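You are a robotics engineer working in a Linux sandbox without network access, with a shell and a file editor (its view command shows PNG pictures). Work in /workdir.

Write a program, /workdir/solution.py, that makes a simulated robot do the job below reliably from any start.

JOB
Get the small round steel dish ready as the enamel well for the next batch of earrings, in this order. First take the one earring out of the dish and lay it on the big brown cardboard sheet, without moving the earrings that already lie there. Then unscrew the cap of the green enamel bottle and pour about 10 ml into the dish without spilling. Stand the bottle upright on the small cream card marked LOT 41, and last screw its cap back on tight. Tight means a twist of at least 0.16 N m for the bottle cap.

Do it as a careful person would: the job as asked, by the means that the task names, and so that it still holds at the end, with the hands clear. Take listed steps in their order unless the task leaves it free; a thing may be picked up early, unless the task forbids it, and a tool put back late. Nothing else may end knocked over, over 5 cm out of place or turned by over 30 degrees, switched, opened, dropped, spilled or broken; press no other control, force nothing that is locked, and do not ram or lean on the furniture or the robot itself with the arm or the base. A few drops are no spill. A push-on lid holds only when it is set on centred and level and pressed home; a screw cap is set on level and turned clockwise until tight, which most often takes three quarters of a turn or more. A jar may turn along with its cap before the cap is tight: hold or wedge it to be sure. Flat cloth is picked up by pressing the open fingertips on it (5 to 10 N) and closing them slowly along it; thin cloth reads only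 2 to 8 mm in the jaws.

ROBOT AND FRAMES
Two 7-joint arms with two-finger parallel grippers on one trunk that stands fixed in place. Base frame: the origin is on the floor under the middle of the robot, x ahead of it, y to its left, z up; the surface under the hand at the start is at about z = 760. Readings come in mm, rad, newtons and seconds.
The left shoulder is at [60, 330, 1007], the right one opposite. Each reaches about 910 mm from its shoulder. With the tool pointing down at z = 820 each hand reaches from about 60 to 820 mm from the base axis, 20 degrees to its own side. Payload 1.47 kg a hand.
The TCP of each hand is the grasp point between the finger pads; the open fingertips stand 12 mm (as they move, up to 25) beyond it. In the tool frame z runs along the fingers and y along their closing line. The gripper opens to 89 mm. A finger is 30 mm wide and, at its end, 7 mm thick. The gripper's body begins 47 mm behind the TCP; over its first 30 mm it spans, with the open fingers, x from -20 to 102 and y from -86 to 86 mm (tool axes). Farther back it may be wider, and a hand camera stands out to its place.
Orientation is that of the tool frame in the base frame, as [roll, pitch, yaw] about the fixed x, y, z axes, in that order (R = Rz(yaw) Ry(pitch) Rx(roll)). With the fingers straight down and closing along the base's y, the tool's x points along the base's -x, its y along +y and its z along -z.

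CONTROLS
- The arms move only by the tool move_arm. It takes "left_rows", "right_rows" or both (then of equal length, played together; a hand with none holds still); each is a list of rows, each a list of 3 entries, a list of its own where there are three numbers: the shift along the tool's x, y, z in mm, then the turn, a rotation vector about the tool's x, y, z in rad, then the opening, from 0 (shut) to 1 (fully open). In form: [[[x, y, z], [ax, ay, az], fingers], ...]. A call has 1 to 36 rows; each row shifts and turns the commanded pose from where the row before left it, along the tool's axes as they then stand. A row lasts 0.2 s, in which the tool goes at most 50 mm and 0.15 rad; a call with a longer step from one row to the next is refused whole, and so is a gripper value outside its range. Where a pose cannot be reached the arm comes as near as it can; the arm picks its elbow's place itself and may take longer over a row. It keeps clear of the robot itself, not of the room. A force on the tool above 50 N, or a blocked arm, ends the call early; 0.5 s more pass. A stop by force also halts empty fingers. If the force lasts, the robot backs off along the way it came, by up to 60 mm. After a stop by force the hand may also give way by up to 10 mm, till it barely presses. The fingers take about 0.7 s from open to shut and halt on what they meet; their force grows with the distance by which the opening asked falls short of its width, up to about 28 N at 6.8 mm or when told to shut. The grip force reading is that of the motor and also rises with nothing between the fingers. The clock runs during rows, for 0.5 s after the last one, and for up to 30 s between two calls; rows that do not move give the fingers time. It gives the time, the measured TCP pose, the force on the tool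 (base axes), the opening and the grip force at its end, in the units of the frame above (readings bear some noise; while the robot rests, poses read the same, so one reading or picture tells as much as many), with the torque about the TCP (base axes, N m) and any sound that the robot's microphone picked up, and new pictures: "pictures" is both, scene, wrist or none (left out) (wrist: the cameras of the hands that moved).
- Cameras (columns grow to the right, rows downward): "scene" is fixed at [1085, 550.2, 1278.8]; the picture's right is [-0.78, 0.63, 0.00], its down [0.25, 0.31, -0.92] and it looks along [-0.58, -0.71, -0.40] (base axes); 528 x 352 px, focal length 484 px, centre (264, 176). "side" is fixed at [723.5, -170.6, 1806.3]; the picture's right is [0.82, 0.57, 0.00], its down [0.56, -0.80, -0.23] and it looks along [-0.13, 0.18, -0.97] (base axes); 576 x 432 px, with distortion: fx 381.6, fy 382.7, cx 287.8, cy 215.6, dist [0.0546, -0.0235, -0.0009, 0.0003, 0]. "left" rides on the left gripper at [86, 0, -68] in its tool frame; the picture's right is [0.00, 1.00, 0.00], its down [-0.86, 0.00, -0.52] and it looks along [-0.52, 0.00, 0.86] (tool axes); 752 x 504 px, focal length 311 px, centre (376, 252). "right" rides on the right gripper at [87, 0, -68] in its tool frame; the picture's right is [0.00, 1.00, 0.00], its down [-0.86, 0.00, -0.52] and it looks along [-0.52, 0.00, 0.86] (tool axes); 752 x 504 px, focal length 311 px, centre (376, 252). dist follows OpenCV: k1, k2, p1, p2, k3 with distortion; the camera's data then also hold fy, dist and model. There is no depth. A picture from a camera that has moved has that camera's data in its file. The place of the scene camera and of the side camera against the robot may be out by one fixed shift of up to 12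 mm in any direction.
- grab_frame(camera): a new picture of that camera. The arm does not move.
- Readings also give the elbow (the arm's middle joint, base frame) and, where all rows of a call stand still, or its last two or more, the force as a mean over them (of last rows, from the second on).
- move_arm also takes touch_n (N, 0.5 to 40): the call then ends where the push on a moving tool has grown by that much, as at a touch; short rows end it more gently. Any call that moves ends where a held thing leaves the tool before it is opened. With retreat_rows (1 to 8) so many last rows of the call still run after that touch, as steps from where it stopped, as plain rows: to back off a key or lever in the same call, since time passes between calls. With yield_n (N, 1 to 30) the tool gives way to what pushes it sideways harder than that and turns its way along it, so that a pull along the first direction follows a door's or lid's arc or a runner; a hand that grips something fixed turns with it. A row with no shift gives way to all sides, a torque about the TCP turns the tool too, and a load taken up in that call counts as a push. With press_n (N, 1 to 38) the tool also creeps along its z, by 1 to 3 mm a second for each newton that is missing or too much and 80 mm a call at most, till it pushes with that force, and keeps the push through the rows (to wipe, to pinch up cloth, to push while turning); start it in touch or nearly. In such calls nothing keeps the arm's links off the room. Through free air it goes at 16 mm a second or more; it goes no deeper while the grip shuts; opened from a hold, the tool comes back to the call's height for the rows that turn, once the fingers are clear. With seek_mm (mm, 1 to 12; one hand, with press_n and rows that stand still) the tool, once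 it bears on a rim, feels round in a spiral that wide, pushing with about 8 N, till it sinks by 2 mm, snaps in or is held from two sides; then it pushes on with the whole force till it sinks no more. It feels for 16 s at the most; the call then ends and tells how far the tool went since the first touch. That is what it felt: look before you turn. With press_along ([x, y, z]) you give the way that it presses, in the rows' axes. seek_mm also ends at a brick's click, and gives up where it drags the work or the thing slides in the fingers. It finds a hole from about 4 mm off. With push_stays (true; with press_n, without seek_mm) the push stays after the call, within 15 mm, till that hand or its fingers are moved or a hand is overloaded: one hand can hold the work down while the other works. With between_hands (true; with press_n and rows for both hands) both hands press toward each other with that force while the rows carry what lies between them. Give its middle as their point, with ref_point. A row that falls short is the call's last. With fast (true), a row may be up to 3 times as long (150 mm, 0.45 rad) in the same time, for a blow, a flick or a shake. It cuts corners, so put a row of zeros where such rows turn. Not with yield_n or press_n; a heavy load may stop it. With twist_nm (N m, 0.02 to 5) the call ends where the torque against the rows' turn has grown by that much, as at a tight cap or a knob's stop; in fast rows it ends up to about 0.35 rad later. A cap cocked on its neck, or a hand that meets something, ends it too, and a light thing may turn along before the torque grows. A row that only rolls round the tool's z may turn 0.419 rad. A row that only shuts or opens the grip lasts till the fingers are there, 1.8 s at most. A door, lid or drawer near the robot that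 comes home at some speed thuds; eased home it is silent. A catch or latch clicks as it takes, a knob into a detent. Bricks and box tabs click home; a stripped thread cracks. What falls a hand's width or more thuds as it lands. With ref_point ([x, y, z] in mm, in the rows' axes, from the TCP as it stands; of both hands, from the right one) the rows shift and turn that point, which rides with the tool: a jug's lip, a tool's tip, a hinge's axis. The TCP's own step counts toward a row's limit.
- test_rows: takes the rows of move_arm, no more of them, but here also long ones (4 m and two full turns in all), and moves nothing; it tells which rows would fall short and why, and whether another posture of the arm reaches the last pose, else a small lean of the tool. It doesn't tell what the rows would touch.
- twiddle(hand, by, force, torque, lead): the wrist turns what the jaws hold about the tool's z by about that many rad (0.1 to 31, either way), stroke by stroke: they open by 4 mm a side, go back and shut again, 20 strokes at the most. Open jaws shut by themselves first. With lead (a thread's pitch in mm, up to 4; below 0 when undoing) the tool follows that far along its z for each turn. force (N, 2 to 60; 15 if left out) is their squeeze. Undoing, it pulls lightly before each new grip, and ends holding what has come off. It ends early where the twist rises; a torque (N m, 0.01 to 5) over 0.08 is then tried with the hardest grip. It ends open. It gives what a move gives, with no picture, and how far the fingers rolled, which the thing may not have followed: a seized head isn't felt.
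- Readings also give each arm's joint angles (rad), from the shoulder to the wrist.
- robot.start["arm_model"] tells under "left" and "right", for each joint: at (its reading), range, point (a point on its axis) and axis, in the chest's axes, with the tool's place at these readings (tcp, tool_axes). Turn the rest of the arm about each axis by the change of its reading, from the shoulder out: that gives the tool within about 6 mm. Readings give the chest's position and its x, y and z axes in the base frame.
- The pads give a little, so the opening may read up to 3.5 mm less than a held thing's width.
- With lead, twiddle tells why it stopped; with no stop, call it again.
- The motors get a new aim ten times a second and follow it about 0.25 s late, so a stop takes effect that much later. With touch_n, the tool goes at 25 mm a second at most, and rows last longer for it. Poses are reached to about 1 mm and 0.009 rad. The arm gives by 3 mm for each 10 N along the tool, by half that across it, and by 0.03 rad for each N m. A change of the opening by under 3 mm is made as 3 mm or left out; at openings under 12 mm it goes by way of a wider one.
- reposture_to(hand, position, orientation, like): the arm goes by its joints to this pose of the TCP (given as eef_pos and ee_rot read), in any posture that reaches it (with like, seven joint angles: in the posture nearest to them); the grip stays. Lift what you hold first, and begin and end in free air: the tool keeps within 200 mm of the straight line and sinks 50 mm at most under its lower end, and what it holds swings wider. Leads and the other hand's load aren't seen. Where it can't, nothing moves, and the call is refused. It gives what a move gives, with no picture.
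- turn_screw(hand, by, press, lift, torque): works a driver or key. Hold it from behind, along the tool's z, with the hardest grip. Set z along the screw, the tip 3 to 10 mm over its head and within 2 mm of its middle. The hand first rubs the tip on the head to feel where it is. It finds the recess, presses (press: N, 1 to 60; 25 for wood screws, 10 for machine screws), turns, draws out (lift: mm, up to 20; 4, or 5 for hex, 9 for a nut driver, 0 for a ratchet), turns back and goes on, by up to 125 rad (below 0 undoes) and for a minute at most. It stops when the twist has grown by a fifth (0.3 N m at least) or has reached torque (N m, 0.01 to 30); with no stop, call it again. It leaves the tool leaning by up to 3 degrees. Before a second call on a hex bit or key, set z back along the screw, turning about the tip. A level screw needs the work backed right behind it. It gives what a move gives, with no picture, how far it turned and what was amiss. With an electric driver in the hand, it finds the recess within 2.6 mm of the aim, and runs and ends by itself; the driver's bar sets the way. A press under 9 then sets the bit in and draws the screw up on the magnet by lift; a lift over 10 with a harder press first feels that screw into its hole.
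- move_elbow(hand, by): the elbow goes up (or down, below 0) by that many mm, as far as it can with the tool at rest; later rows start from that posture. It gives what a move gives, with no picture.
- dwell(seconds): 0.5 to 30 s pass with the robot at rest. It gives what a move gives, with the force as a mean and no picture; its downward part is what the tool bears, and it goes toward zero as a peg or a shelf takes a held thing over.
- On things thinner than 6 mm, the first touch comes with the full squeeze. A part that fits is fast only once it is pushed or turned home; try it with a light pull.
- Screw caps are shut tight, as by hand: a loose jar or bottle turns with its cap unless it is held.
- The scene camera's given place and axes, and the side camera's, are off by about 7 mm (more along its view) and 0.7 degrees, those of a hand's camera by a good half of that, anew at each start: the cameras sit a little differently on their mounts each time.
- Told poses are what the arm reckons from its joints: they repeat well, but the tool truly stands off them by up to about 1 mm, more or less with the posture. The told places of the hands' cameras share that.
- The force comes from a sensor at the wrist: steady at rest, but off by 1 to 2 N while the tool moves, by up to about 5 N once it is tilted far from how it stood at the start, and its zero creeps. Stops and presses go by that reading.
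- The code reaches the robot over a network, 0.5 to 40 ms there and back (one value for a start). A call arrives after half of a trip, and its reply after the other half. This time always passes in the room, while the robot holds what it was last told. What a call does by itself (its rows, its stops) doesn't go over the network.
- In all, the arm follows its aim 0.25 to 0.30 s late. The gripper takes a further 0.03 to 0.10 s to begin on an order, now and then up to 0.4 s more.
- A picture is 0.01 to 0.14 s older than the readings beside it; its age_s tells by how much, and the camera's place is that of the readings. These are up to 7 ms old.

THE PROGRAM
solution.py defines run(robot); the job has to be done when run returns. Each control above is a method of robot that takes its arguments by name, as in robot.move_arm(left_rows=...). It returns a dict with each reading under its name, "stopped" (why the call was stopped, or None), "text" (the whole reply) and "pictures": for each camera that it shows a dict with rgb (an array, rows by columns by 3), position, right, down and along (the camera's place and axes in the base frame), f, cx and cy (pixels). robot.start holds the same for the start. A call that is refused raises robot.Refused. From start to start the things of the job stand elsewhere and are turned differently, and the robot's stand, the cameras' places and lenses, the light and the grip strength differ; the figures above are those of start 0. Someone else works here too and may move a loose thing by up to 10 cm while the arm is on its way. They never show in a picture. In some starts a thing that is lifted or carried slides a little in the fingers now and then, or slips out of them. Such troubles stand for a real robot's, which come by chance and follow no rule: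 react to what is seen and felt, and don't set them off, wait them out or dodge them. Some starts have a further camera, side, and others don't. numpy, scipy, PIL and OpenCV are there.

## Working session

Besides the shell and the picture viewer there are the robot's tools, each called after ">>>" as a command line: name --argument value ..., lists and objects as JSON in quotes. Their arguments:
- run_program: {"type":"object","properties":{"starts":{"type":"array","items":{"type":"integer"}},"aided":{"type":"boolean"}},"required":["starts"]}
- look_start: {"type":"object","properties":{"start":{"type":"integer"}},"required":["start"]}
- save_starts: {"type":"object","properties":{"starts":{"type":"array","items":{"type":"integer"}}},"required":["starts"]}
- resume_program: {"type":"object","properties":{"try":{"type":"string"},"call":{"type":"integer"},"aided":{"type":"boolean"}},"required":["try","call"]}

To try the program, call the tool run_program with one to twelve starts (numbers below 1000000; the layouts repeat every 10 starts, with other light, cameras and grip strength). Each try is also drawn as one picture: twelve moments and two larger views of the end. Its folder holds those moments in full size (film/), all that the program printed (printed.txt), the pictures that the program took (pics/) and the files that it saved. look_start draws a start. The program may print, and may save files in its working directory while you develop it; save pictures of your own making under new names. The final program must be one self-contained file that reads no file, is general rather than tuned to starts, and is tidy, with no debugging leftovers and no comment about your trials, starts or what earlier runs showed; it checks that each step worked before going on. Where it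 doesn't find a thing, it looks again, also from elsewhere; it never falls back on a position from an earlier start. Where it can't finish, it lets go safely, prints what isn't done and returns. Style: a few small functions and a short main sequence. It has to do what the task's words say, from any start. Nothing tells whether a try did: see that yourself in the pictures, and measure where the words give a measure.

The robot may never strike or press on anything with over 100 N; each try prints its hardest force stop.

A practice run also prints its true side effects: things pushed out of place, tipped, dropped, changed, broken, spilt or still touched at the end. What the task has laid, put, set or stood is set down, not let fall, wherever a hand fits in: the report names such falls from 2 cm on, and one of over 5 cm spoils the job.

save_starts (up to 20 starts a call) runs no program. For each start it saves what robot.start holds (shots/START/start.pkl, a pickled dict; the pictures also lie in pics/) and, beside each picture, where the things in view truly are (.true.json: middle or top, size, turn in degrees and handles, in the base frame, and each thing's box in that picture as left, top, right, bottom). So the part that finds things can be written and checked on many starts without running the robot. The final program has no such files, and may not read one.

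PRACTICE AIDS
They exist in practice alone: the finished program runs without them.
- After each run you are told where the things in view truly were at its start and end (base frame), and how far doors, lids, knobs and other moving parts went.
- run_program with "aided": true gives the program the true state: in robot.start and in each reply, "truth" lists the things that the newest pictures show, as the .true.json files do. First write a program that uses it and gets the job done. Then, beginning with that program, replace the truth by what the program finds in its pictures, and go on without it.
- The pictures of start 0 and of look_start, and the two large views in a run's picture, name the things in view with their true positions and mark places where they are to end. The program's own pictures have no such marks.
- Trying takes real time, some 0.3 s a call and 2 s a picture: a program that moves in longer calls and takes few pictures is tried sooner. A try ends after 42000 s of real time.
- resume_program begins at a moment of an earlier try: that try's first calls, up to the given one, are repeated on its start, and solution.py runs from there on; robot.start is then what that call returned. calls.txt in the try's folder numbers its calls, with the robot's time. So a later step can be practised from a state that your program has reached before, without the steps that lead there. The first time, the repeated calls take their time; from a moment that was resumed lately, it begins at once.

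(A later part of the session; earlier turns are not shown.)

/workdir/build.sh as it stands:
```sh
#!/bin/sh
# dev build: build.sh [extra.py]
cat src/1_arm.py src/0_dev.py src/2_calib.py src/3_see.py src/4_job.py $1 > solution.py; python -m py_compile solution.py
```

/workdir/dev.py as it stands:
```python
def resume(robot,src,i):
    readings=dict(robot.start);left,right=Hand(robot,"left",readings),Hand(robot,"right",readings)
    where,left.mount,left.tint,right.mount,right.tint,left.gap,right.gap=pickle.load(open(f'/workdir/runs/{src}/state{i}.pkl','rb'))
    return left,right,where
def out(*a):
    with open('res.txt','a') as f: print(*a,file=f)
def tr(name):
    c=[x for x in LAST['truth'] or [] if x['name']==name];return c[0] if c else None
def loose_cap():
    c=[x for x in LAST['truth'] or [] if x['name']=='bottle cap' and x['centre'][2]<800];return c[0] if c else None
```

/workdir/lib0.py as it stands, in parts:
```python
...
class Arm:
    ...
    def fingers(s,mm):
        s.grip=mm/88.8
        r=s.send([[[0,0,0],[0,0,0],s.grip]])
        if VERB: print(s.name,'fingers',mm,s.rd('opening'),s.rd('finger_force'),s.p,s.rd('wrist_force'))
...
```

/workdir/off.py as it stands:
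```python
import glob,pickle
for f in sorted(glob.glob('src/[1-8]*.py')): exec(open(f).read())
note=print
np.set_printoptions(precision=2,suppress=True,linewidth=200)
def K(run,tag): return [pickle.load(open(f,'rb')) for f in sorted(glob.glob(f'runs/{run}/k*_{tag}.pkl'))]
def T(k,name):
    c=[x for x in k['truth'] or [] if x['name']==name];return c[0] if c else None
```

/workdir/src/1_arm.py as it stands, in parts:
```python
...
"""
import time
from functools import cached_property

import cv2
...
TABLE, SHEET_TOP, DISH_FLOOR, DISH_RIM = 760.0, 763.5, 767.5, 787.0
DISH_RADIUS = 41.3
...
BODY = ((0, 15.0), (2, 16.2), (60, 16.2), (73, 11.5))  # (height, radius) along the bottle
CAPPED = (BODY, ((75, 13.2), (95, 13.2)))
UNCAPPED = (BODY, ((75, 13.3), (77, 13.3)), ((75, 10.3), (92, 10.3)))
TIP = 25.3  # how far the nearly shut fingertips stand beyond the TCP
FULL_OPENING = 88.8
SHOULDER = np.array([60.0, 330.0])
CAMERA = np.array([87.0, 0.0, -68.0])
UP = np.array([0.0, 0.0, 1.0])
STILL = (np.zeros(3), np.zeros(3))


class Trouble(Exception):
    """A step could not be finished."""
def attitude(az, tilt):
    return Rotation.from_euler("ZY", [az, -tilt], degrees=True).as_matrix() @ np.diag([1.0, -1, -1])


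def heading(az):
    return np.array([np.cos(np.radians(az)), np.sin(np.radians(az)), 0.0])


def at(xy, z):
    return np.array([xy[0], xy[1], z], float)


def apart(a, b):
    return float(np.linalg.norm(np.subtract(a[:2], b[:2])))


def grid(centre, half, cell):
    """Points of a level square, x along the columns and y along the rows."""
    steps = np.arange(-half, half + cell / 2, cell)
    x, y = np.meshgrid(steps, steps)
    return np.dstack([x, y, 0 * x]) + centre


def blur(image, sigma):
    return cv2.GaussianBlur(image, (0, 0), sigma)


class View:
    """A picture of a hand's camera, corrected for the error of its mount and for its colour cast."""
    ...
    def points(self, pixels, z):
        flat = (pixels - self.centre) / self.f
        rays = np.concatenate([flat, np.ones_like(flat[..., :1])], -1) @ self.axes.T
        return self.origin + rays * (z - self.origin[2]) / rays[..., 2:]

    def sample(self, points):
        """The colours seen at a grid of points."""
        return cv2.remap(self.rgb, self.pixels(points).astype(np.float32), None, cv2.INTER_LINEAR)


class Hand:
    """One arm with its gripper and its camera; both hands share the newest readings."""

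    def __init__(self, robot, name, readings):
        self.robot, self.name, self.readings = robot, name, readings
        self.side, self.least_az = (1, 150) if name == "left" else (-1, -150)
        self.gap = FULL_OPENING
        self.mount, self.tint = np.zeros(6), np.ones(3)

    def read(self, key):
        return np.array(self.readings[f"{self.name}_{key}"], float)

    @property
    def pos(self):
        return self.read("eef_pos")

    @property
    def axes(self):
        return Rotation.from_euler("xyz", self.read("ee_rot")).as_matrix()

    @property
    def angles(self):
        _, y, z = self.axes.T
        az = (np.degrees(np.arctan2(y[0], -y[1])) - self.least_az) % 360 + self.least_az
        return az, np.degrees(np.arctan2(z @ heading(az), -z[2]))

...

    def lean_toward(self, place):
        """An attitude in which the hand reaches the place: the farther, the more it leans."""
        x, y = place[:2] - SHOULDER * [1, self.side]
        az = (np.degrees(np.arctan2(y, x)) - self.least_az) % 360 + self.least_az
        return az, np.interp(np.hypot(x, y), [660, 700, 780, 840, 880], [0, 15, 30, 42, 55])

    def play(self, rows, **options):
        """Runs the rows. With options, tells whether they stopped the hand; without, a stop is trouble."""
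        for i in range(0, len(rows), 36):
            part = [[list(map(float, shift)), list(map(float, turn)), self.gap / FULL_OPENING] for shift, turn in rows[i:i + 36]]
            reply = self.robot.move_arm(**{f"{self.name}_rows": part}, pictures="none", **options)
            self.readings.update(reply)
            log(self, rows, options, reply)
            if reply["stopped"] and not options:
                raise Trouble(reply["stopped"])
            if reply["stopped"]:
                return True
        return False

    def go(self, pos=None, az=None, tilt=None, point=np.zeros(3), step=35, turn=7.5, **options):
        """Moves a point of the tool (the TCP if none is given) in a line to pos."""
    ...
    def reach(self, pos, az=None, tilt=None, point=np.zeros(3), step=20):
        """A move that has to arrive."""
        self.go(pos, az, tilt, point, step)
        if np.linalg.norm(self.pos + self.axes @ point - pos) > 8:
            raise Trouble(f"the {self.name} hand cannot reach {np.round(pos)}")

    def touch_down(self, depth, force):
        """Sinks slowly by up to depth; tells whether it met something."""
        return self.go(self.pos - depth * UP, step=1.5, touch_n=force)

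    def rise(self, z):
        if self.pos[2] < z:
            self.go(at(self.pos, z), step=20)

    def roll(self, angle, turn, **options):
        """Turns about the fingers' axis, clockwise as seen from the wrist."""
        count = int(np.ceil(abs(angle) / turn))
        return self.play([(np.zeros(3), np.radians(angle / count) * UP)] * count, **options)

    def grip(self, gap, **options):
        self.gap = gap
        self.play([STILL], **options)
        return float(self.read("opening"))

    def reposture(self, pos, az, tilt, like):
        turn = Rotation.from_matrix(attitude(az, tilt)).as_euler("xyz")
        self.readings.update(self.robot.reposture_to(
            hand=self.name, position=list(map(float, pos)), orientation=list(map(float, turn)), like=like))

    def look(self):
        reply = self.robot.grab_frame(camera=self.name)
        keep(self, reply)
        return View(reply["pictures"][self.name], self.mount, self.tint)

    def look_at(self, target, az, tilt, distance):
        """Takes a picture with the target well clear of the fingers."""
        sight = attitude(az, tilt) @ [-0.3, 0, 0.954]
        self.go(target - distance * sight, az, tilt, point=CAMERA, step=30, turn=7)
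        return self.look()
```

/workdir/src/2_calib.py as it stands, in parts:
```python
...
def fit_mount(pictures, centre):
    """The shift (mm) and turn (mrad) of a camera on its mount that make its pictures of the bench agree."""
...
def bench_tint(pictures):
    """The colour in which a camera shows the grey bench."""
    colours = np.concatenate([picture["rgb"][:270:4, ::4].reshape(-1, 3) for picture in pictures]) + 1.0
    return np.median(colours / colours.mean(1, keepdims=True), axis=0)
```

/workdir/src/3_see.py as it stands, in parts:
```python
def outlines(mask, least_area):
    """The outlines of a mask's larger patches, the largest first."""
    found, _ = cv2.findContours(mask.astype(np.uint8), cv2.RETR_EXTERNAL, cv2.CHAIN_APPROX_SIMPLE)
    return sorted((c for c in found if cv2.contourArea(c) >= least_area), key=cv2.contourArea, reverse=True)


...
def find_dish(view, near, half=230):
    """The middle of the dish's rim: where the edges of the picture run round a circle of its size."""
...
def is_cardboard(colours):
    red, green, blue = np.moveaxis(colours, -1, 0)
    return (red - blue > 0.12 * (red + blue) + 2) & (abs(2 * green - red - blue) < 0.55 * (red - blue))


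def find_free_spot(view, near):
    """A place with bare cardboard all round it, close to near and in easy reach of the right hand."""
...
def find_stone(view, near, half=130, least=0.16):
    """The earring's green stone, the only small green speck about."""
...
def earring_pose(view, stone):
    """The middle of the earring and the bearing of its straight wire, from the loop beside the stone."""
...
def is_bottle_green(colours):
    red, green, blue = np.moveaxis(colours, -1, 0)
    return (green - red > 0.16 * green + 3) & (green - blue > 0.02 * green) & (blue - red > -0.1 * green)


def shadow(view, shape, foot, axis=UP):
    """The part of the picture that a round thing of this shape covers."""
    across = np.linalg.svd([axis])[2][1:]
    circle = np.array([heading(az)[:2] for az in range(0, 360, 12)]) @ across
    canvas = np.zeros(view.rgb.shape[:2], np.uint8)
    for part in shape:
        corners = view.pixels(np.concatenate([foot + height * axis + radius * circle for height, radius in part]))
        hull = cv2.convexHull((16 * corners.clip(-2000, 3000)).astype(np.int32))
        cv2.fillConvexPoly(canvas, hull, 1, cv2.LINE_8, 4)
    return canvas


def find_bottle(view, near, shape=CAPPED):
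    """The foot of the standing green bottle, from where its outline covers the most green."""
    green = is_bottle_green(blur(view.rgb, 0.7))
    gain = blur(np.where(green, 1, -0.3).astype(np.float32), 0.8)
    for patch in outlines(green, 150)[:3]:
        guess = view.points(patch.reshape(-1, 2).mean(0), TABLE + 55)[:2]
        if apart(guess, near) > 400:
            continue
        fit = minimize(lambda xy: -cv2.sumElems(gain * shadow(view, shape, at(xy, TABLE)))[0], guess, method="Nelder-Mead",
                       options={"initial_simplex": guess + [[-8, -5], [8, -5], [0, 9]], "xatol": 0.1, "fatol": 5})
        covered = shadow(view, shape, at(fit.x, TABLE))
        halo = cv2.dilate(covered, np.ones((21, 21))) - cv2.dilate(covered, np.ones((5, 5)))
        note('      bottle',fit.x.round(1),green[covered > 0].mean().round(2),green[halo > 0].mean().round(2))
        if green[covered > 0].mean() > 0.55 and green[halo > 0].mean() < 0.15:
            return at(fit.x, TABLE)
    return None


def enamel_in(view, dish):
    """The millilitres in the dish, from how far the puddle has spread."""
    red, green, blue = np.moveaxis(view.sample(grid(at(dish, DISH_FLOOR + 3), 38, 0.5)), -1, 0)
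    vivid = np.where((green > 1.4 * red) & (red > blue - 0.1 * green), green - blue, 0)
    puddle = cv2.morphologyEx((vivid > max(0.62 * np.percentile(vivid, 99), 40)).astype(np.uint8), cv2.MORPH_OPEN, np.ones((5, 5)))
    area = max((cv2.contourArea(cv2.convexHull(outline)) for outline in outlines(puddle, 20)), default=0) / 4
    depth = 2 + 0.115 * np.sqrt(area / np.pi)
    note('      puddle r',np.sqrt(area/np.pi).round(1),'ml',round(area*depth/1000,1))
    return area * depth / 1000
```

```bash
cd /workdir; mkdir -p old; cp -r src old/src_ctx4; python - <<'E'
s=open('src/1_arm.py').read()
def rep(a,b):
    global s
    assert s.count(a)==1,a
    s=s.replace(a,b)
rep("import time\nfrom functools","import time\nfrom contextlib import suppress\nfrom functools")
rep("UNCAPPED = (BODY, ((75, 13.3), (77, 13.3)), ((75, 10.3), (92, 10.3)))\n","UNCAPPED = (BODY, ((75, 13.3), (77, 13.3)), ((75, 10.3), (92, 10.3)))\nCAP = (((0, 13.2), (14, 13.2)),)\n")
rep("UP = np.array([0.0, 0.0, 1.0])\n","UP = np.array([0.0, 0.0, 1.0])\nTIPS = TIP * UP\n")
rep('''    """One arm with its gripper and its camera; both hands share the newest readings."""

    def __init__(self, robot, name, readings):
        self.robot, self.name, self.readings = robot, name, readings
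''','''    """One arm with its gripper and its camera. Both hands share the newest readings and where things last were."""

    def __init__(self, robot, name, readings, where):
        self.robot, self.name, self.readings, self.where = robot, name, readings, where
''')
rep("        self.gap = FULL_OPENING\n","        self.gap, self.cargo = FULL_OPENING, None\n")
rep('''    @property
    def angles(self):''','''    @property
    def tips(self):
        return self.pos + self.axes @ TIPS

    @property
    def angles(self):''')
rep('''    def lean_toward(self, place):
        """An attitude in which the hand reaches the place: the farther, the more it leans."""
        x, y = place[:2] - SHOULDER * [1, self.side]
        az = (np.degrees(np.arctan2(y, x)) - self.least_az) % 360 + self.least_az
        return az, np.interp(np.hypot(x, y), [660, 700, 780, 840, 880], [0, 15, 30, 42, 55])
''','''    def bearing(self, way):
        """The az along a level way, or as near to it as the wrist turns."""
        return self.least_az + np.clip((np.degrees(np.arctan2(way[1], way[0])) - self.least_az + 12) % 360 - 12, 5, 330)

    def lean_toward(self, place):
        """An attitude in which the hand reaches the place: the farther, the more it leans."""
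        way = place[:2] - SHOULDER * [1, self.side]
        return self.bearing(way), np.interp(np.linalg.norm(way), [660, 700, 780, 840, 880], [0, 15, 30, 42, 55])
''')
rep('''            reply = self.robot.move_arm(**{f"{self.name}_rows": part}, pictures="none", **options)
            self.readings.update(reply)
''','''            held, reply = self.holds, self.robot.move_arm(**{f"{self.name}_rows": part}, pictures="none", **options)
            self.readings.update(reply)
            if held:
                self.where[self.cargo] = at(self.tips, TABLE)
''')
rep('''    def reposture(self''','''    def take(self, name, least, most, **options):
        """Shuts the fingers on a thing, which then has to read between least and most wide."""
        gap, self.cargo = self.gap, name
        if not least < self.grip(0, **options) < most:
            self.grip(gap)
            raise Trouble(f"the fingers missed the {name}")

    def reposture(self''')
open('src/1_arm.py','w').write(s)

s=open('src/3_see.py').read()
a=s.index("def find_bottle(");b=s.index("def enamel_in(")
s=s[:a]+'''def fit_outline(view, gain, shape, pixel, az):
    """The gain, foot and axis of the shape at its best place: standing (az None), or lying with its top near az."""
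    length, radius = np.concatenate(shape).max(0)
    height, unknowns = (length / 2, 2) if az is None else (radius, 3)

    def pose(p):
        axis = UP if az is None else heading(p[2])
        return at(p, TABLE + height) - length / 2 * axis, axis

    starts = np.r_[view.points(pixel, TABLE + height)[:2], az or 0] + [[-8, -5, 0], [8, -5, 0], [0, 9, -20], [0, 0, 25]]
    fit = minimize(lambda p: -cv2.sumElems(gain * shadow(view, shape, *pose(p)))[0], starts[0, :unknowns], method="Nelder-Mead",
                   options={"initial_simplex": starts[:unknowns + 1, :unknowns], "xatol": 0.1, "fatol": 5})
    return -fit.fun * (1.03 if az is None else 1), *pose(fit.x)


def find_green(view, near, shape=CAPPED, bearings=(None, *range(0, 360, 60))):
    """The foot and the axis of the green bottle or its cap, from where its outline covers the most green."""
    green = is_bottle_green(blur(view.rgb, 0.7))
    gain = blur(np.where(green, 1, -0.3).astype(np.float32), 0.8)
    for patch in outlines(green, 150)[:4]:
        pixel = patch.reshape(-1, 2).mean(0)
        if apart(view.points(pixel, TABLE + 40), near) > 400:
            continue
        _, foot, axis = max((fit_outline(view, gain, shape, pixel, az) for az in bearings), key=lambda fit: fit[0])
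        covered = shadow(view, shape, foot, axis)
        halo = cv2.dilate(covered, np.ones((21, 21))) - cv2.dilate(covered, np.ones((5, 5)))
        note('      green',foot.round(1),axis.round(2),green[covered > 0].mean().round(2),green[halo > 0].mean().round(2))
        if green[covered > 0].mean() > 0.55 and green[halo > 0].mean() < 0.15:
            return foot, axis
    return None


def find_bottle(view, near, shape=CAPPED):
    """The foot of the standing green bottle."""
    found = find_green(view, near, shape, [None])
    return found and found[0]


def find_cap(view, near):
    """The loose cap and the way its top faces: down if it shows its dark hollow, and taken as away if it is on its side."""
    found = find_green(view, near, CAP)
    if found is None:
        return None
    foot, axis = found
    if axis is not UP:
        return foot + 7 * axis, axis * np.sign(-axis @ view.axes[:, 1])
    hollow, rim = (np.median(view.sample(foot + 14 * UP + radius * CIRCLE[None])[..., 1]) for radius in (4, 12))
    note('      hollow',hollow,rim)
    return foot, UP if hollow > 0.8 * rim else -UP


'''+s[b:]
rep('''    across = np.linalg.svd([axis])[2][1:]
    circle = np.array([heading(az)[:2] for az in range(0, 360, 12)]) @ across
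''','''    circle = CIRCLE[:, :2] @ np.linalg.svd([axis])[2][1:]
''')
rep("def shadow(view, shape, foot, axis=UP):","def shadow(view, shape, foot, axis):")
open('src/3_see.py','w').write(s)
s=open('src/1_arm.py').read()
rep("STILL = (","CIRCLE = Rotation.from_euler(\"z\", np.arange(0, 360, 12)[:, None], degrees=True).apply([1, 0, 0])\nSTILL = (")
open('src/1_arm.py','w').write(s)
E
cat > t14.py <<'E'
from off import *
import off,time
L=[];off.note=lambda *a:L.append(a)
for s in (56,57,58):
    for i,k in enumerate(K(f'023_start{s}','drops')):
        c=[x for x in k['truth'] if x['name']=='bottle cap' and x['centre'][2]<800][0]
        v=View(k['pic'],k['mount'],k['tint']);L.clear();t=time.time();r=find_cap(v,np.array([420,130,760.]))
        want={0:1,180:-1,90:0}[c['tilt']]
        bad=r is None or r[1][2]!=want or apart(r[0],c['centre'])>2.5
        if bad or want>=0 or i<3: print(s,i,'BAD' if bad else '',c['tilt'],c['yaw'],r and (r[0][:2]-c['centre'][:2],r[1]),[x[-2:] for x in L],round(time.time()-t,1))
E
python t14.py 2>&1 | sed 's/np.float[0-9]*//g; s/array//g' | cut -c1-190
```

```text
56 0  180 -65.0 (([-0.07,  1.99]), ([-0., -0., -1.])) [((1.0), (0.51)), ((0.98), (0.0)), ((86.62273), (194.17293))] 0.2
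56 1  180 -65.0 (([0.79, 2.13]), ([-0., -0., -1.])) [((1.0), (0.0)), ((90.703804), (182.45865))] 0.1
56 2  180 -65.0 (([-0.57,  1.84]), ([-0., -0., -1.])) [((1.0), (0.0)), ((90.68805), (178.9425))] 0.1
56 9 BAD 180 -110.0 (([0.72, 2.54]), ([-0., -0., -1.])) [((1.0), (0.49)), ((1.0), (0.0)), ((88.99425), (178.48938))] 0.2
56 10 BAD 180 -110.0 (([1.09, 2.46]), ([-0., -0., -1.])) [((1.0), (0.0)), ((86.17009), (171.65854))] 0.1
56 12  90 -107.0 (([-0.05,  1.96]), ([ 0.96, -0.28,  0.  ])) [((1.0), (0.52)), ((1.0), (0.0))] 0.2
56 13  90 -107.0 (([0.7 , 1.68]), ([ 0.96, -0.29,  0.  ])) [((1.0), (0.0))] 0.1
56 14  90 -107.0 (([-0.66,  1.39]), ([ 0.96, -0.28,  0.  ])) [((1.0), (0.0))] 0.1
56 18 BAD 180 -111.0 (([0.29, 2.93]), ([-0., -0., -1.])) [((1.0), (0.48)), ((1.0), (0.0)), ((99.40381), (195.15503))] 0.2
56 19 BAD 180 -111.0 (([0.84, 2.52]), ([-0., -0., -1.])) [((1.0), (0.0)), ((88.38942), (174.94516))] 0.1
56 21 BAD 180 -110.0 (([0.11, 2.52]), ([-0., -0., -1.])) [((1.0), (0.52)), ((1.0), (0.0)), ((102.1324), (202.32523))] 0.2
56 22 BAD 180 -110.0 (([0.62, 2.63]), ([-0., -0., -1.])) [((1.0), (0.0)), ((83.66658), (164.63016))] 0.1
56 27 BAD 180 -126.0 (([0.39, 2.65]), ([-0., -0., -1.])) [((1.0), (0.48)), ((0.99), (0.0)), ((90.67031), (206.12262))] 0.2
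56 28 BAD 180 -126.0 (([1.09, 2.31]), ([-0., -0., -1.])) [((1.0), (0.0)), ((85.81152), (167.49963))] 0.1
57 0  180 -171.0 (([0.31, 0.17]), ([-0., -0., -1.])) [((1.0), (0.45)), ((1.0), (0.0)), ((95.87903), (199.98308))] 0.2
57 1  180 -171.0 (([1.19, 0.78]), ([-0., -0., -1.])) [((1.0), (0.0)), ((98.80824), (181.80472))] 0.1
57 2  180 -171.0 (([-0.27,  1.2 ]), ([-0., -0., -1.])) [((1.0), (0.0)), ((80.975555), (166.01514))] 0.1
58 0 BAD 180 167.0 (([1.47, 3.11]), ([-0., -0., -1.])) [((1.0), (0.59)), ((1.0), (0.0)), ((78.44664), (148.21274))] 0.2
58 1  180 167.0 (([1.54, 1.25]), ([-0., -0., -1.])) [((1.0), (0.0)), ((81.31821), (157.50073))] 0.1
58 2  180 167.0 (([-0.46,  2.35]), ([-0., -0., -1.])) [((1.0), (0.0)), ((82.573784), (158.0142))] 0.1
58 3 BAD 180 71.0 (([1.9 , 2.26]), ([-0., -0., -1.])) [((1.0), (0.59)), ((1.0), (0.0)), ((90.73506), (158.72192))] 0.2
58 6 BAD 180 70.0 (([1.78, 3.27]), ([-0., -0., -1.])) [((1.0), (0.58)), ((1.0), (0.0)), ((81.84476), (152.57433))] 0.2
58 9 BAD 180 69.0 (([1.96, 2.95]), ([-0., -0., -1.])) [((1.0), (0.59)), ((1.0), (0.0)), ((98.63379), (175.44458))] 0.2
58 10 BAD 180 69.0 (([1.54, 2.  ]), ([-0., -0., -1.])) [((1.0), (0.0)), ((82.8528), (162.83017))] 0.1
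58 12 BAD 180 71.0 (([1.43, 2.8 ]), ([-0., -0., -1.])) [((1.0), (0.59)), ((1.0), (0.0)), ((106.9801), (174.30914))] 0.2
58 15 BAD 0 83.0 None [((1.0), (0.64))] 0.1
58 16  0 83.0 (([1.39, 1.13]), ([0., 0., 1.])) [((1.0), (0.0)), ((143.63559), (144.34523))] 0.1
58 17 BAD 0 83.0 (([-0.24,  3.19]), ([0., 0., 1.])) [((1.0), (0.0)), ((139.7182), (147.2013))] 0.1
58 18 BAD 0 70.0 (([3.6 , 1.76]), ([0., 0., 1.])) [((1.0), (0.56)), ((1.0), (0.0)), ((155.73071), (157.5952))] 0.2
58 19  0 70.0 (([1.07, 1.53]), ([0., 0., 1.])) [((1.0), (0.0)), ((157.37868), (162.79529))] 0.1
58 20  0 70.0 (([0.24, 2.34]), ([0., 0., 1.])) [((1.0), (0.0)), ((158.96268), (163.78348))] 0.1
58 21  0 70.0 (([1.28, 2.06]), ([0., 0., 1.])) [((1.0), (0.57)), ((1.0), (0.0)), ((158.71999), (162.21207))] 0.2
58 22  0 70.0 (([0.69, 1.5 ]), ([0., 0., 1.])) [((1.0), (0.0)), ((136.54048), (144.17471))] 0.1
58 23 BAD 0 70.0 (([-1.55,  2.02]), ([0., 0., 1.])) [((1.0), (0.0)), ((166.93358), (173.44835))] 0.1
58 24 BAD 180 64.0 (([0.69, 3.15]), ([-0., -0., -1.])) [((1.0), (0.58)), ((0.99), (0.0)), ((83.523224), (166.61241))] 0.2
58 25 BAD 180 64.0 (([2.36, 1.72]), ([-0., -0., -1.])) [((1.0), (0.0)), ((83.654495), (161.48933))] 0.1
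58 26 BAD 180 64.0 (([-0.06,  3.07]), ([-0., -0., -1.])) [((1.0), (0.0)), ((80.80667), (162.789))] 0.1
58 27 BAD 0 -110.0 (([2.02, 1.93]), ([0., 0., 1.])) [((1.0), (0.57)), ((1.0), (0.0)), ((165.56415), (169.64626))] 0.2
58 28  0 -110.0 (([0.6 , 0.94]), ([0., 0., 1.])) [((1.0), (0.0)), ((165.41449), (170.97061))] 0.1
58 29  0 -110.0 (([-0.85,  1.82]), ([0., 0., 1.])) [((1.0), (0.0)), ((154.55264), (162.30023))] 0.1
```

```bash
cd /workdir; cat > t14.py <<'E'
from off import *
import off,time
L=[];off.note=lambda *a:L.append(a)
n=0
for run in sorted(glob.glob('runs/01[349]*')+glob.glob('runs/02[23]*')):
    for i,k in enumerate(K(run[5:],'lift_by_cap-locate')[:6]):
        c=T(k,'green enamel bottle')
        if c is None: continue
        v=View(k['pic'],k['mount'],k['tint']);L.clear();t=time.time();r=find_green(v,np.array(c['centre'])+[20,20,0]);n+=1
        bad=r is None or r[1][2]!=(c['tilt']<45) or apart(r[0]+46*r[1],c['centre'])>4
        if bad or c['tilt']>45: print(run[5:],i,'BAD' if bad else '',c['tilt'],c['yaw'],r and ((r[0]+46*r[1])[:2]-c['centre'][:2],r[1]),[x[-2:] for x in L],round(time.time()-t,1))
print(n)
E
python t14.py 2>&1 | sed 's/np.float[0-9]*//g; s/array//g' | cut -c1-190
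```

```text
013_start20 0 BAD 0 -72.0 (([-0.86,  4.83]), ([0., 0., 1.])) [((0.98), (0.0))] 0.1
013_start20 1 BAD 90 -51.0 (([10.45,  3.29]), ([0.75, 0.66, 0.  ])) [((0.98), (0.0))] 0.1
013_start20 2 BAD 90 -51.0 (([8.89, 1.45]), ([0.75, 0.66, 0.  ])) [((0.98), (0.0))] 0.1
013_start20 3 BAD 90 -51.0 (([9.79, 2.69]), ([0.75, 0.66, 0.  ])) [((0.99), (0.0))] 0.1
013_start20 4 BAD 90 -51.0 (([10.55, -0.08]), ([0.75, 0.66, 0.  ])) [((0.99), (0.0))] 0.1
013_start20 5 BAD 90 -51.0 (([ 8.33, -3.99]), ([0.76, 0.65, 0.  ])) [((0.98), (0.0))] 0.1
013_start28 1 BAD 90 -7.0 None [] 0.0
013_start28 2 BAD 90 -7.0 (([10.27, 27.87]), ([0., 0., 1.])) [((0.96), (0.0))] 0.1
013_start28 3 BAD 90 -7.0 (([ 6.13, -5.46]), ([-0.11, -0.99,  0.  ])) [((1.0), (0.0))] 0.1
013_start28 4 BAD 90 -7.0 (([ 7.86, -1.58]), ([-0.12, -0.99,  0.  ])) [((0.98), (0.0))] 0.1
013_start28 5 BAD 90 -7.0 (([ 8.1 , -6.26]), ([-0.11, -0.99,  0.  ])) [((0.99), (0.0))] 0.1
013_start29 2 BAD 0 140.0 None [] 0.0
013_start29 3 BAD 0 140.0 (([ 6.27, -4.05]), ([0., 0., 1.])) [((0.96), (0.0))] 0.1
013_start29 4 BAD 0 140.0 (([ 8.98, -4.72]), ([0., 0., 1.])) [((0.96), (0.0))] 0.1
013_start29 5 BAD 0 140.0 (([ 7.89, -5.64]), ([0., 0., 1.])) [((0.94), (0.0))] 0.1
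014_start32 1  90 -10.0 (([ 0.25, -0.41]), ([0.18, 0.98, 0.  ])) [((0.99), (0.0))] 0.1
014_start32 2  90 -10.0 (([-0.05, -0.63]), ([0.19, 0.98, 0.  ])) [((0.99), (0.0))] 0.1
014_start32 3  90 -10.0 (([-0.18, -0.83]), ([0.18, 0.98, 0.  ])) [((0.99), (0.0))] 0.1
014_start32 4  90 -10.0 (([-1.24, -1.11]), ([0.18, 0.98, 0.  ])) [((0.98), (0.0))] 0.1
014_start32 5  90 -10.0 (([-2.17, -1.13]), ([0.19, 0.98, 0.  ])) [((0.95), (0.0))] 0.1
55
```

```bash
cd /workdir; cat > src/4_job.py <<'E'


REST_POSTURE = {"left": [0.57, -0.51, -0.38, 2.25, -0.18, 1.38, -2.87], "right": [1.13, -0.51, -0.44, 2.03, -0.21, 1.58, -2.4]}
LEVEL_POSTURE = [0.5, 0.6, -0.4, 2.4, 1.8, 1.7, -2.9]
LEVEL = 84  # the right hand's tilt while the bottle in it is upright
GRIP_HEIGHT, GRIP_SHORT = 51, 9  # where its TCP then is: above the bottle's foot, short of its axis
FOOT = attitude(0, LEVEL).T @ [GRIP_SHORT, 0, -GRIP_HEIGHT]
LIP = attitude(0, LEVEL).T @ [GRIP_SHORT + 10, 0, 92 - GRIP_HEIGHT]
PADS = 12 * UP
ASIDE = np.array([380.0, 170.0, TABLE])  # where the left hand waits with the cap
STROKE = 76
WANTED_ML = 10.0
TIGHT_NM = 0.2


def persist(tries, step, *args):
    """Runs a step, and again from its beginning as long as it meets trouble."""
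    for left in reversed(range(tries)):
        try:
            return step(*args)
        except Trouble as trouble:
            note('!! TROUBLE',step.__name__,trouble)
            if not left:
                raise


def locate(hand, find, name, az, tilt, distance, height=0):
    """Looks for a thing where it last was, then from farther off and from other sides."""
    guess = hand.where[name]
    for x, y, turn, farther in ((0, 0, 0, 0), (0, 0, 0, 130), (-90, 90, -25, 170), (90, 90, 15, 170), (90, -90, -25, 170), (-90, -90, 15, 170)):
        found = find(hand.look_at(guess + [x, y, height], az + turn, tilt, distance + farther), guess)
        if found is not None:
            return found
    raise Trouble(f"the {name} is not to be seen")


def park(hand, az):
    hand.rise(950)
    hand.go([380, 290 * hand.side, 1000], az, 0)


def free_place(where):
    """A bare place on the bench, where both hands reach well."""
    places = [np.array([x, y, TABLE]) for y in (-150, -90, -210, -30) for x in (390, 360)]
    return max(places, key=lambda place: min(apart(place, where["card"]) - 125, apart(place, where["dish"]) - 150, 0))


def set_down(hand, place, hang, az=None, tilt=None):
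    """Carries a thing that hangs up to hang below the fingertips over all else, and lets it go once it rests."""
    height = TABLE + hang + (120 if apart(hand.tips, place) > 40 else 25)
    hand.go(at(hand.tips, height), point=TIPS, step=20)
    hand.reach(at(place, height), az, None, TIPS, step=25)
    hand.reach(at(place, TABLE + hang + 20), None, tilt, TIPS)
    if not hand.holds or not hand.touch_down(hang + 25, 2) or not hand.holds:
        raise Trouble(f"the {hand.cargo} slipped")
    hand.grip(50)
    hand.rise(930)


def survey(hand, stations, middle):
    """Looks over the bench and learns from it how the camera is mounted and tinted."""
    pictures = [hand.look_at(at(xy, TABLE), az, tilt, distance).picture for xy, az, tilt, distance in stations]
    hand.mount, hand.tint = fit_mount(pictures, middle), bench_tint(pictures)
    return [View(picture, hand.mount, hand.tint) for picture in pictures]


def first_sight(views, find, middle):
    return next((found for view in views if (found := find(view, middle)) is not None), middle)


def look_around(left, right):
    for hand in (left, right):
        hand.gap = 24
        park(hand, None)
        hand.reposture(hand.pos, 180, 0, REST_POSTURE[hand.name])
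    middle = np.array([560.0, 100, TABLE])
    views = survey(left, (((470, 120), 190, 0, 310), ((560, 60), 270, 35, 310), ((670, 130), 345, 25, 420)), middle)
    park(left, 340)
    left.where["bottle"] = first_sight(views[::-1], find_bottle, middle + [120, 50, 0])
    middle = np.array([560.0, -100, TABLE])
    views += survey(right, (((460, -110), 170, 0, 300), ((620, -130), 30, 15, 400), ((560, -60), 90, 35, 270)), middle)
    for name, find in (("dish", find_dish), ("card", find_card), ("sheet", find_free_spot)):
        right.where[name] = first_sight(views[::-1], find, middle)
    note('WHERE',right.where)


def look_at_earring(hand):
    """The earring's stone, the dish if it lies in that, and a close view from above."""
    hand.rise(835)
    az, _ = hand.lean_toward(hand.where["earring"])
    stone = locate(hand, find_stone, "earring", az, 15, 145)
    for _ in range(2):
        hand.where["earring"], view = stone, hand.look_at(stone, az, 15, 145)
        dish = find_dish(view, stone, 70)
        dish = dish if dish is not None and apart(dish, stone) < DISH_RADIUS else None
        stone = find_stone(view, at(stone, 2.5 + (TABLE if dish is None else DISH_FLOOR)))
        if stone is None:
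            raise Trouble("the earring has moved")
        if apart(stone, hand.where["earring"]) < 20:
            break
    return stone, dish, view


def pinch_pose(stone, dish, view):
    """Where and how to pinch: across the earring's loop, or as near to that as the dish's wall allows."""
    middle, best = earring_pose(view, stone)
    if dish is None:
        return at(middle, TABLE), best
    spot = at(dish + (middle - dish) * 10 / max(apart(middle, dish), 10), DISH_FLOOR)
    return spot, min(range(best - 90, best + 90, 6), key=lambda az: (max(abs((middle - spot) @ heading(az + 90)), 3), abs(az - best)))


def pinch_earring(hand, stone, dish, view):
    """Closes the fingertips on the earring while they press on what it lies on."""
    spot, az = pinch_pose(stone, dish, view)
    hand.rise(835)
    hand.reach(at(spot, 832), (az + 80) % 180 - 80, 0)
    again = find_stone(hand.look(), stone, 25, 0.02)
    if again is None or apart(again, stone) > 5:
        raise Trouble("the earring has moved")
    if hand.go(spot + TIPS + 6 * UP, step=5, touch_n=2.5) or not hand.touch_down(14, 1.5) or hand.tips[2] > spot[2] + 5:
        raise Trouble("the fingers did not come down beside the earring")
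    hand.play([STILL] * 3, press_n=4)
    hand.cargo = "earring"
    hand.grip(0, press_n=4)
    hand.rise(826)
    if not hand.holds:
        raise Trouble("the fingers missed the earring")


def lay_earring(hand, spot):
    hand.reach(at(spot, SHEET_TOP + 36), *hand.lean_toward(spot), TIPS, step=30)
    if is_cardboard(hand.look().sample(grid(spot + 18 * heading(hand.angles[0]), 10, 1.0))).mean() < 0.8:
        raise Trouble("the sheet has moved")
    hand.go(at(spot, SHEET_TOP + 18), point=TIPS, step=5, touch_n=2.5)
    if not hand.touch_down(26, 1):
        raise Trouble("the earring did not reach the sheet")
    hand.go(hand.pos + 2 * UP)
    hand.grip(24)


def earring_is_laid(stone, dish, view):
    return dish is None and is_cardboard(view.sample(grid(stone, 14, 1.0))).mean() > 0.7


def carry_earring(hand):
    """One go at it, from wherever the earring is: done once it is seen lying on the cardboard."""
    hand.rise(835)
    hand.gap = 0 if hand.holds else 24
    az, _ = hand.lean_toward(hand.where["sheet"])
    hand.where["sheet"] = spot = locate(hand, lambda view, _: find_free_spot(view, hand.where["dish"]), "sheet", az, 20, 230)
    if not hand.holds:
        sighting = look_at_earring(hand)
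        if earring_is_laid(*sighting):
            return
        pinch_earring(hand, *sighting)
    lay_earring(hand, spot)
    if not earring_is_laid(*look_at_earring(hand)):
        raise Trouble("the earring is not on the sheet")


def move_earring(left, right):
    right.where["dish"] = dish = locate(right, find_dish, "dish", 45, 15, 220)
    right.where["earring"] = at(dish, DISH_FLOOR + 2.5)
    persist(10, carry_earring, right)
    park(right, 80)


def take_off_bench(hand, name, middle, az, tilt):
    """Takes a low thing with the very ends of the fingers."""
    hand.gap = 56
    hand.reach(at(middle, TABLE + 130), az, tilt, TIPS, step=30)
    if not hand.go(at(middle, TABLE + 40), point=TIPS, step=5, touch_n=2):
        hand.touch_down(50, 2)
    hand.go(hand.pos + UP)
    hand.take(name, 21, 38)


def turn_up(hand, name, middle, az):
    """Brings a fallen thing to the free place, its side toward az turned to the top if the arm reaches for that."""
    place = free_place(hand.where)
    out, lean = hand.lean_toward(middle)
    if hand.lean_toward(middle + 90 * heading(az))[1] < 10:
        take_off_bench(hand, name, middle, az, -20)
        set_down(hand, place, 50, hand.lean_toward(place)[0], 70)
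    else:
        take_off_bench(hand, name, middle, out + np.clip((az - out + 90) % 180 - 90, -40, 40), lean + 10)
        set_down(hand, place, 50, hand.lean_toward(place)[0])


def find_upright(hand, find, name, length):
    """The foot of the bottle or the cap, which is first turned upright if it has fallen over."""
    for _ in range(6):
        hand.gap = 42
        hand.rise(930)
        az, tilt = hand.lean_toward(hand.where[name])
        foot, top = locate(hand, find, name, az, max(tilt, 35), 260, 60)
        hand.where[name] = middle = at(foot + top * length / 2, TABLE)
        if top[2] > 0:
            return foot
        turn_up(hand, name, middle, hand.bearing(middle - hand.where["bottle"] if top[2] else top))
    raise Trouble(f"the {name} does not stay upright")


def take_by_cap(hand, foot):
    az, tilt = hand.lean_toward(foot)
    tilt = max(tilt, 10)
    for back, leeway in ((55, 12), (22, 6)):
        hand.reach(at(foot, TABLE + 90 + back / 5) - back * attitude(az, tilt)[:, 2], az, tilt, PADS)
        seen = find_bottle(hand.look(), foot)
        if seen is None or apart(seen, foot) > leeway:
            hand.go(hand.pos - 40 * hand.axes[:, 2])
            raise Trouble("the bottle has moved")
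        foot = seen
    if hand.go(at(foot, TABLE + 90), az, tilt, PADS, step=5, touch_n=4):
        raise Trouble("the fingers came down on the bottle")
    hand.take("bottle", 21, 33)


def fetch_bottle(hand):
    """Stands the closed bottle where both hands can work on it."""
    place = free_place(hand.where)
    if not hand.holds:
        foot = find_upright(hand, find_green, "bottle", 95)
        if apart(foot, place) > 30:
            take_by_cap(hand, foot)
    if hand.holds:
        set_down(hand, place, 85)
    hand.go(at(place + [0, 130, 0], 990), 420, 0)


def free_side(place, dish):
    """The bearing on which the level right hand comes to a place clear of the dish."""
    def room(az):
        return min(apart(place - behind * heading(az), dish) for behind in range(0, 260, 20))
    return max((75, 55, 90, 35), key=lambda az: min(room(az), 100))


def step_back(hand):
    hand.grip(70)
    hand.go(hand.pos - 60 * hand.axes[:, 2] + 15 * UP)


def hold_bottle(hand, shape):
    """Takes the standing bottle round its body, unless the hand has it already."""
    if hand.holds:
        return
    step_back(hand)
    az = free_side(hand.where["bottle"], hand.where["dish"])
    foot = locate(hand, lambda view, near: find_bottle(view, near, shape), "bottle", az, 65, 230, 55)
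    az = free_side(foot, hand.where["dish"])
    for short, leeway in ((75, 12), (30, 6)):
        hand.where["bottle"] = foot
        hand.reach(foot - short * heading(az), az, LEVEL, FOOT)
        foot = find_bottle(hand.look(), foot, shape)
        if foot is None or apart(foot, hand.where["bottle"]) > leeway:
            raise Trouble("the bottle has moved")
    hand.reach(foot, az, LEVEL, FOOT, step=10)
    hand.take("bottle", 27, 36)


def hand_over_bottle(left, right):
    right.rise(920)
    right.go([400, -330, 920], 80, LEVEL)
    persist(5, fetch_bottle, left)
    persist(2, hold_bottle, right, CAPPED)


def come_over_neck(left, right, side):
    """Brings the left hand over the bottle that the right one holds, turned to one side of its stroke."""
    foot = right.pos + right.axes @ FOOT
    left.rise(925)
    left.reach(at(foot, 930), right.angles[0] + 360 + side * STROKE / 2, 0, step=30)
    left.reach(foot + 128 * UP)
    return foot


def unscrew(left, right):
    """Turns the cap stroke by stroke, until it follows a light pull or the fingers find the neck bare."""
    left.gap = 36
    foot = come_over_neck(left, right, -1)
    az = left.angles[0]
    if left.go(foot + 106 * UP, step=5, touch_n=5):
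        raise Trouble("the fingers came down on the cap")
    for stroke in range(12):
        height = 106 + 0.8 * min(stroke, 4)
        left.take("cap", 17, 31)
        if left.read("opening") < 23.5:
            left.grip(36)
            return left.rise(925)
        left.go(foot + (height + 1) * UP, az + STROKE, 0)
        if stroke >= 3 and not left.go(left.pos + 9 * UP, step=1, touch_n=4):
            return left.rise(925)
        left.grip(36)
        left.go(foot + (height + 0.8) * UP, az, 0)
    raise Trouble("the cap does not come off")


def open_bottle(left, right):
    right.reposture([400, -330, 920], 80, LEVEL, LEVEL_POSTURE)
    persist(3, hand_over_bottle, left, right)
    persist(3, unscrew, left, right)
    persist(2, left.go, (left.pos + at(ASIDE, 880)) / 2, 430, 0)
    persist(2, left.go, at(ASIDE, 830))


def tip(hand, dish, angle, turn=7):
    """Tips the bottle by angle from upright, with its lip low over the dish and its body clear of the rim."""
    slant = np.radians(np.clip(angle, 40, 100))
    height = max(DISH_RIM + 8 + 46 / np.tan(slant) + 6 / np.sin(slant), DISH_RIM + 16)
    hand.go(at(dish + [0, 5, 0], height), 90, LEVEL - angle, LIP, step=20, turn=turn)


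def gauge(hand, dish):
    view = hand.look()
    seen = find_dish(view, dish, 70)
    if seen is None or apart(seen, dish) > 8:
        raise Trouble("the dish has moved")
    return enamel_in(view, seen)


def pour_portion(hand):
    """Tips the bottle little by little while it watches the puddle, and tips it back in time."""
    persist(3, hold_bottle, hand, UNCAPPED)
    hand.rise(865)
    hand.where["dish"] = dish = locate(hand, find_dish, "dish", 90, 45, 220)
    tip(hand, dish, 45)
    try:
        angle, growth = 64, 0
        tip(hand, dish, angle)
        poured = gauge(hand, dish)
        while poured + 1.5 * growth < WANTED_ML - 0.7 and angle < 130:
            if growth < 0.2:
                angle += 2 if poured < 0.5 else 1
                tip(hand, dish, angle)
            else:
                time.sleep(0.25)
            before, poured = poured, gauge(hand, dish)
            growth = poured - before
            note('   ANGLE',angle,'ml',round(poured,1))
        tip(hand, dish, angle - 25, turn=8.4)
        hand.play([STILL] * 5)
        poured = gauge(hand, dish)
        note('POURED',poured)
    finally:
        tip(hand, dish, 45)
    if poured < WANTED_ML - 1.5:
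        raise Trouble(f"only {poured:.0f} ml are in the dish")


def pour(left, right):
    persist(4, pour_portion, right)


def set_on_card(hand):
    """Stands the bottle on the card, lets it go, sees that it stands there and takes hold of it again."""
    persist(3, hold_bottle, hand, UNCAPPED)
    hand.rise(880)
    hand.where["card"] = card = locate(hand, find_card, "card", 80, 50, 250)
    az = free_side(card, hand.where["dish"])
    hand.reach(card + 50 * UP, az, LEVEL, FOOT)
    hand.reach(card + 28 * UP, point=FOOT)
    if not hand.touch_down(38, 2):
        raise Trouble("the bottle did not come to stand")
    step_back(hand)
    hand.where["card"] = card = locate(hand, find_card, "card", az, 55, 250)
    persist(3, hold_bottle, hand, UNCAPPED)
    if apart(hand.pos + hand.axes @ FOOT, card) > 22:
        raise Trouble("the bottle does not stand on the card")


def stand_on_card(left, right):
    persist(4, set_on_card, right)


def seat_cap(left, right):
    """Sets the cap on the neck; if it was lost on the way, it is first picked up again."""
    if not left.holds:
        step_back(right)
        right.rise(920)
        right.go([400, -330, 950], 80, LEVEL)
        cap = find_upright(left, find_cap, "cap", 0)
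        take_off_bench(left, "cap", cap, left.bearing(cap - left.where["bottle"]), 0)
        left.rise(925)
    persist(3, hold_bottle, right, UNCAPPED)
    foot = come_over_neck(left, right, 1)
    left.touch_down(26, 2)
    note('   touch',left.pos[2]-foot[2])
    left.play([STILL] * 3, press_n=4, seek_mm=5)
    note('   seated',left.pos[2]-foot[2])
    if not left.holds or left.pos[2] > foot[2] + 114:
        raise Trouble("the cap does not sink onto the neck")


def tighten(left):
    """Turns the cap stroke by stroke until it is tight; tells how far that was."""
    az, turned = left.angles[0], 0
    for _ in range(12):
        idle = left.read("moment")[2]
        left.roll(STROKE, 10, press_n=3, twist_nm=TIGHT_NM + 0.05)
        turned += az - left.angles[0]
        twist = idle - left.read("moment")[2]
        note('   turned',turned,'twist',twist)
        left.grip(36)
        if twist >= TIGHT_NM:
            return turned
        left.roll(left.angles[0] - az, 20)
        left.take("cap", 23.5, 31)
    raise Trouble("the cap does not get tight")


def close_bottle(left, right):
    for _ in range(3):
        persist(5, seat_cap, left, right)
        if tighten(left) > 150:
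            break
        unscrew(left, right)
    else:
        raise Trouble("the cap keeps sitting askew")
    park(left, 420)
    step_back(right)
    if apart(locate(right, find_bottle, "bottle", right.angles[0], 55, 280, 40), right.where["card"]) > 28:
        raise Trouble("the bottle has left the card")


def let_go(hand):
    """Sets down whatever the hand still holds, and lifts it clear."""
    level = hand.name == "right" and hand.cargo == "bottle"
    if hand.holds and not (level and hand.pos[2] < TABLE + GRIP_HEIGHT + 5):
        set_down(hand, ASIDE if hand.name == "left" else free_place(hand.where), 85, None, LEVEL if level else None)
    hand.grip(max(hand.gap, 50) if level or hand.gap == 0 else hand.gap)
    hand.rise(950)


STEPS = (
    ("find the things", look_around),
    ("lay the earring on the sheet", move_earring),
    ("open the green bottle", open_bottle),
    ("pour 10 ml into the dish", pour),
    ("stand the bottle on the card", stand_on_card),
    ("screw the cap on tight", close_bottle),
)


def run(robot):
    readings, where = dict(robot.start), {}
    left, right = Hand(robot, "left", readings, where), Hand(robot, "right", readings, where)
    for i, (_, step) in enumerate(STEPS):
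        try:
            note('=====',step.__name__)
            step(left, right)
            pickle.dump((where,left.mount,left.tint,right.mount,right.tint,left.gap,right.gap),open(f'state{i}.pkl','wb'))
        except (Trouble, robot.Refused) as trouble:
            for hand in (left, right):
                with suppress(Trouble, robot.Refused):
                    persist(2, let_go, hand)
            print(f"Not done: {', '.join(name for name, _ in STEPS[i:])} ({trouble}).")
            return
    print("Done.")
E
sed -i "s/left,right=Hand(robot,\"left\",readings),Hand(robot,\"right\",readings)/where={};left,right=Hand(robot,\"left\",readings,where),Hand(robot,\"right\",readings,where)/; s/    where,left.mount/    w,left.mount/; s/    return left,right,where/    where.update(w);left.cargo,right.cargo='cap','bottle';return left,right/" dev.py; cat dev.py | head -5
cat > e17.py <<'E'
def trials(left,h):
    rng=np.random.default_rng(int(abs(h.mount[0])*1000))
    h.where["dish"] = dish = locate(h, find_dish, "dish", 45, 15, 220)
    h.where["earring"] = at(dish, DISH_FLOOR + 2.5)
    for n in range(9):
        line=[]
        for t in range(7):
            h.rise(835);h.gap=24
            try: s=look_at_earring(h)
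            except Trouble as e: out(n,*line,'LOST',e,tr('green earring'));return
            e0,d0=tr('green earring'),np.array(tr('steel dish')['centre'])
            spot,az=pinch_pose(*s);best=earring_pose(s[2],s[0])[1]
            line.append(f"[off {apart(e0['centre'],d0):.0f} t{e0['tilt']} z{e0['centre'][2]:.0f} dev {az-best}]")
            try: pinch_earring(h,*s);line.append('HELD');break
            except Trouble as e: line.append(str(e)[4:24]+(' SPIKE' if 'force' in (h.readings['stopped'] or '') else ''))
        out(n,*line,'dish',round(apart(d0,dish)))
        if not h.holds: continue
        d=find_dish(h.look_at(at(d0,770),20,15,160),d0,70);d=d0 if d is None else d
        b=rng.uniform(0,360);r=rng.uniform(15,22)
        h.go(at(d,830),(b+90+80)%180-80,0,twist_nm=5)
        h.go(at(d+r*heading(b),DISH_FLOOR+TIP+rng.uniform(9,16)),step=5,touch_n=2.5);h.grip(14,twist_nm=5);h.go(at(h.pos,830),twist_nm=5)
        h.where['earring']=at(d,770)
STEPS=(STEPS[0],('t',trials))
E
cat dev.py e17.py > v/x.py; ./build.sh v/x.py
```

```text
def resume(robot,src,i):
    readings=dict(robot.start);where={};left,right=Hand(robot,"left",readings,where),Hand(robot,"right",readings,where)
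    w,left.mount,left.tint,right.mount,right.tint,left.gap,right.gap=pickle.load(open(f'/workdir/runs/{src}/state{i}.pkl','rb'))
    where.update(w);left.cargo,right.cargo='cap','bottle';return left,right
def out(*a):
```

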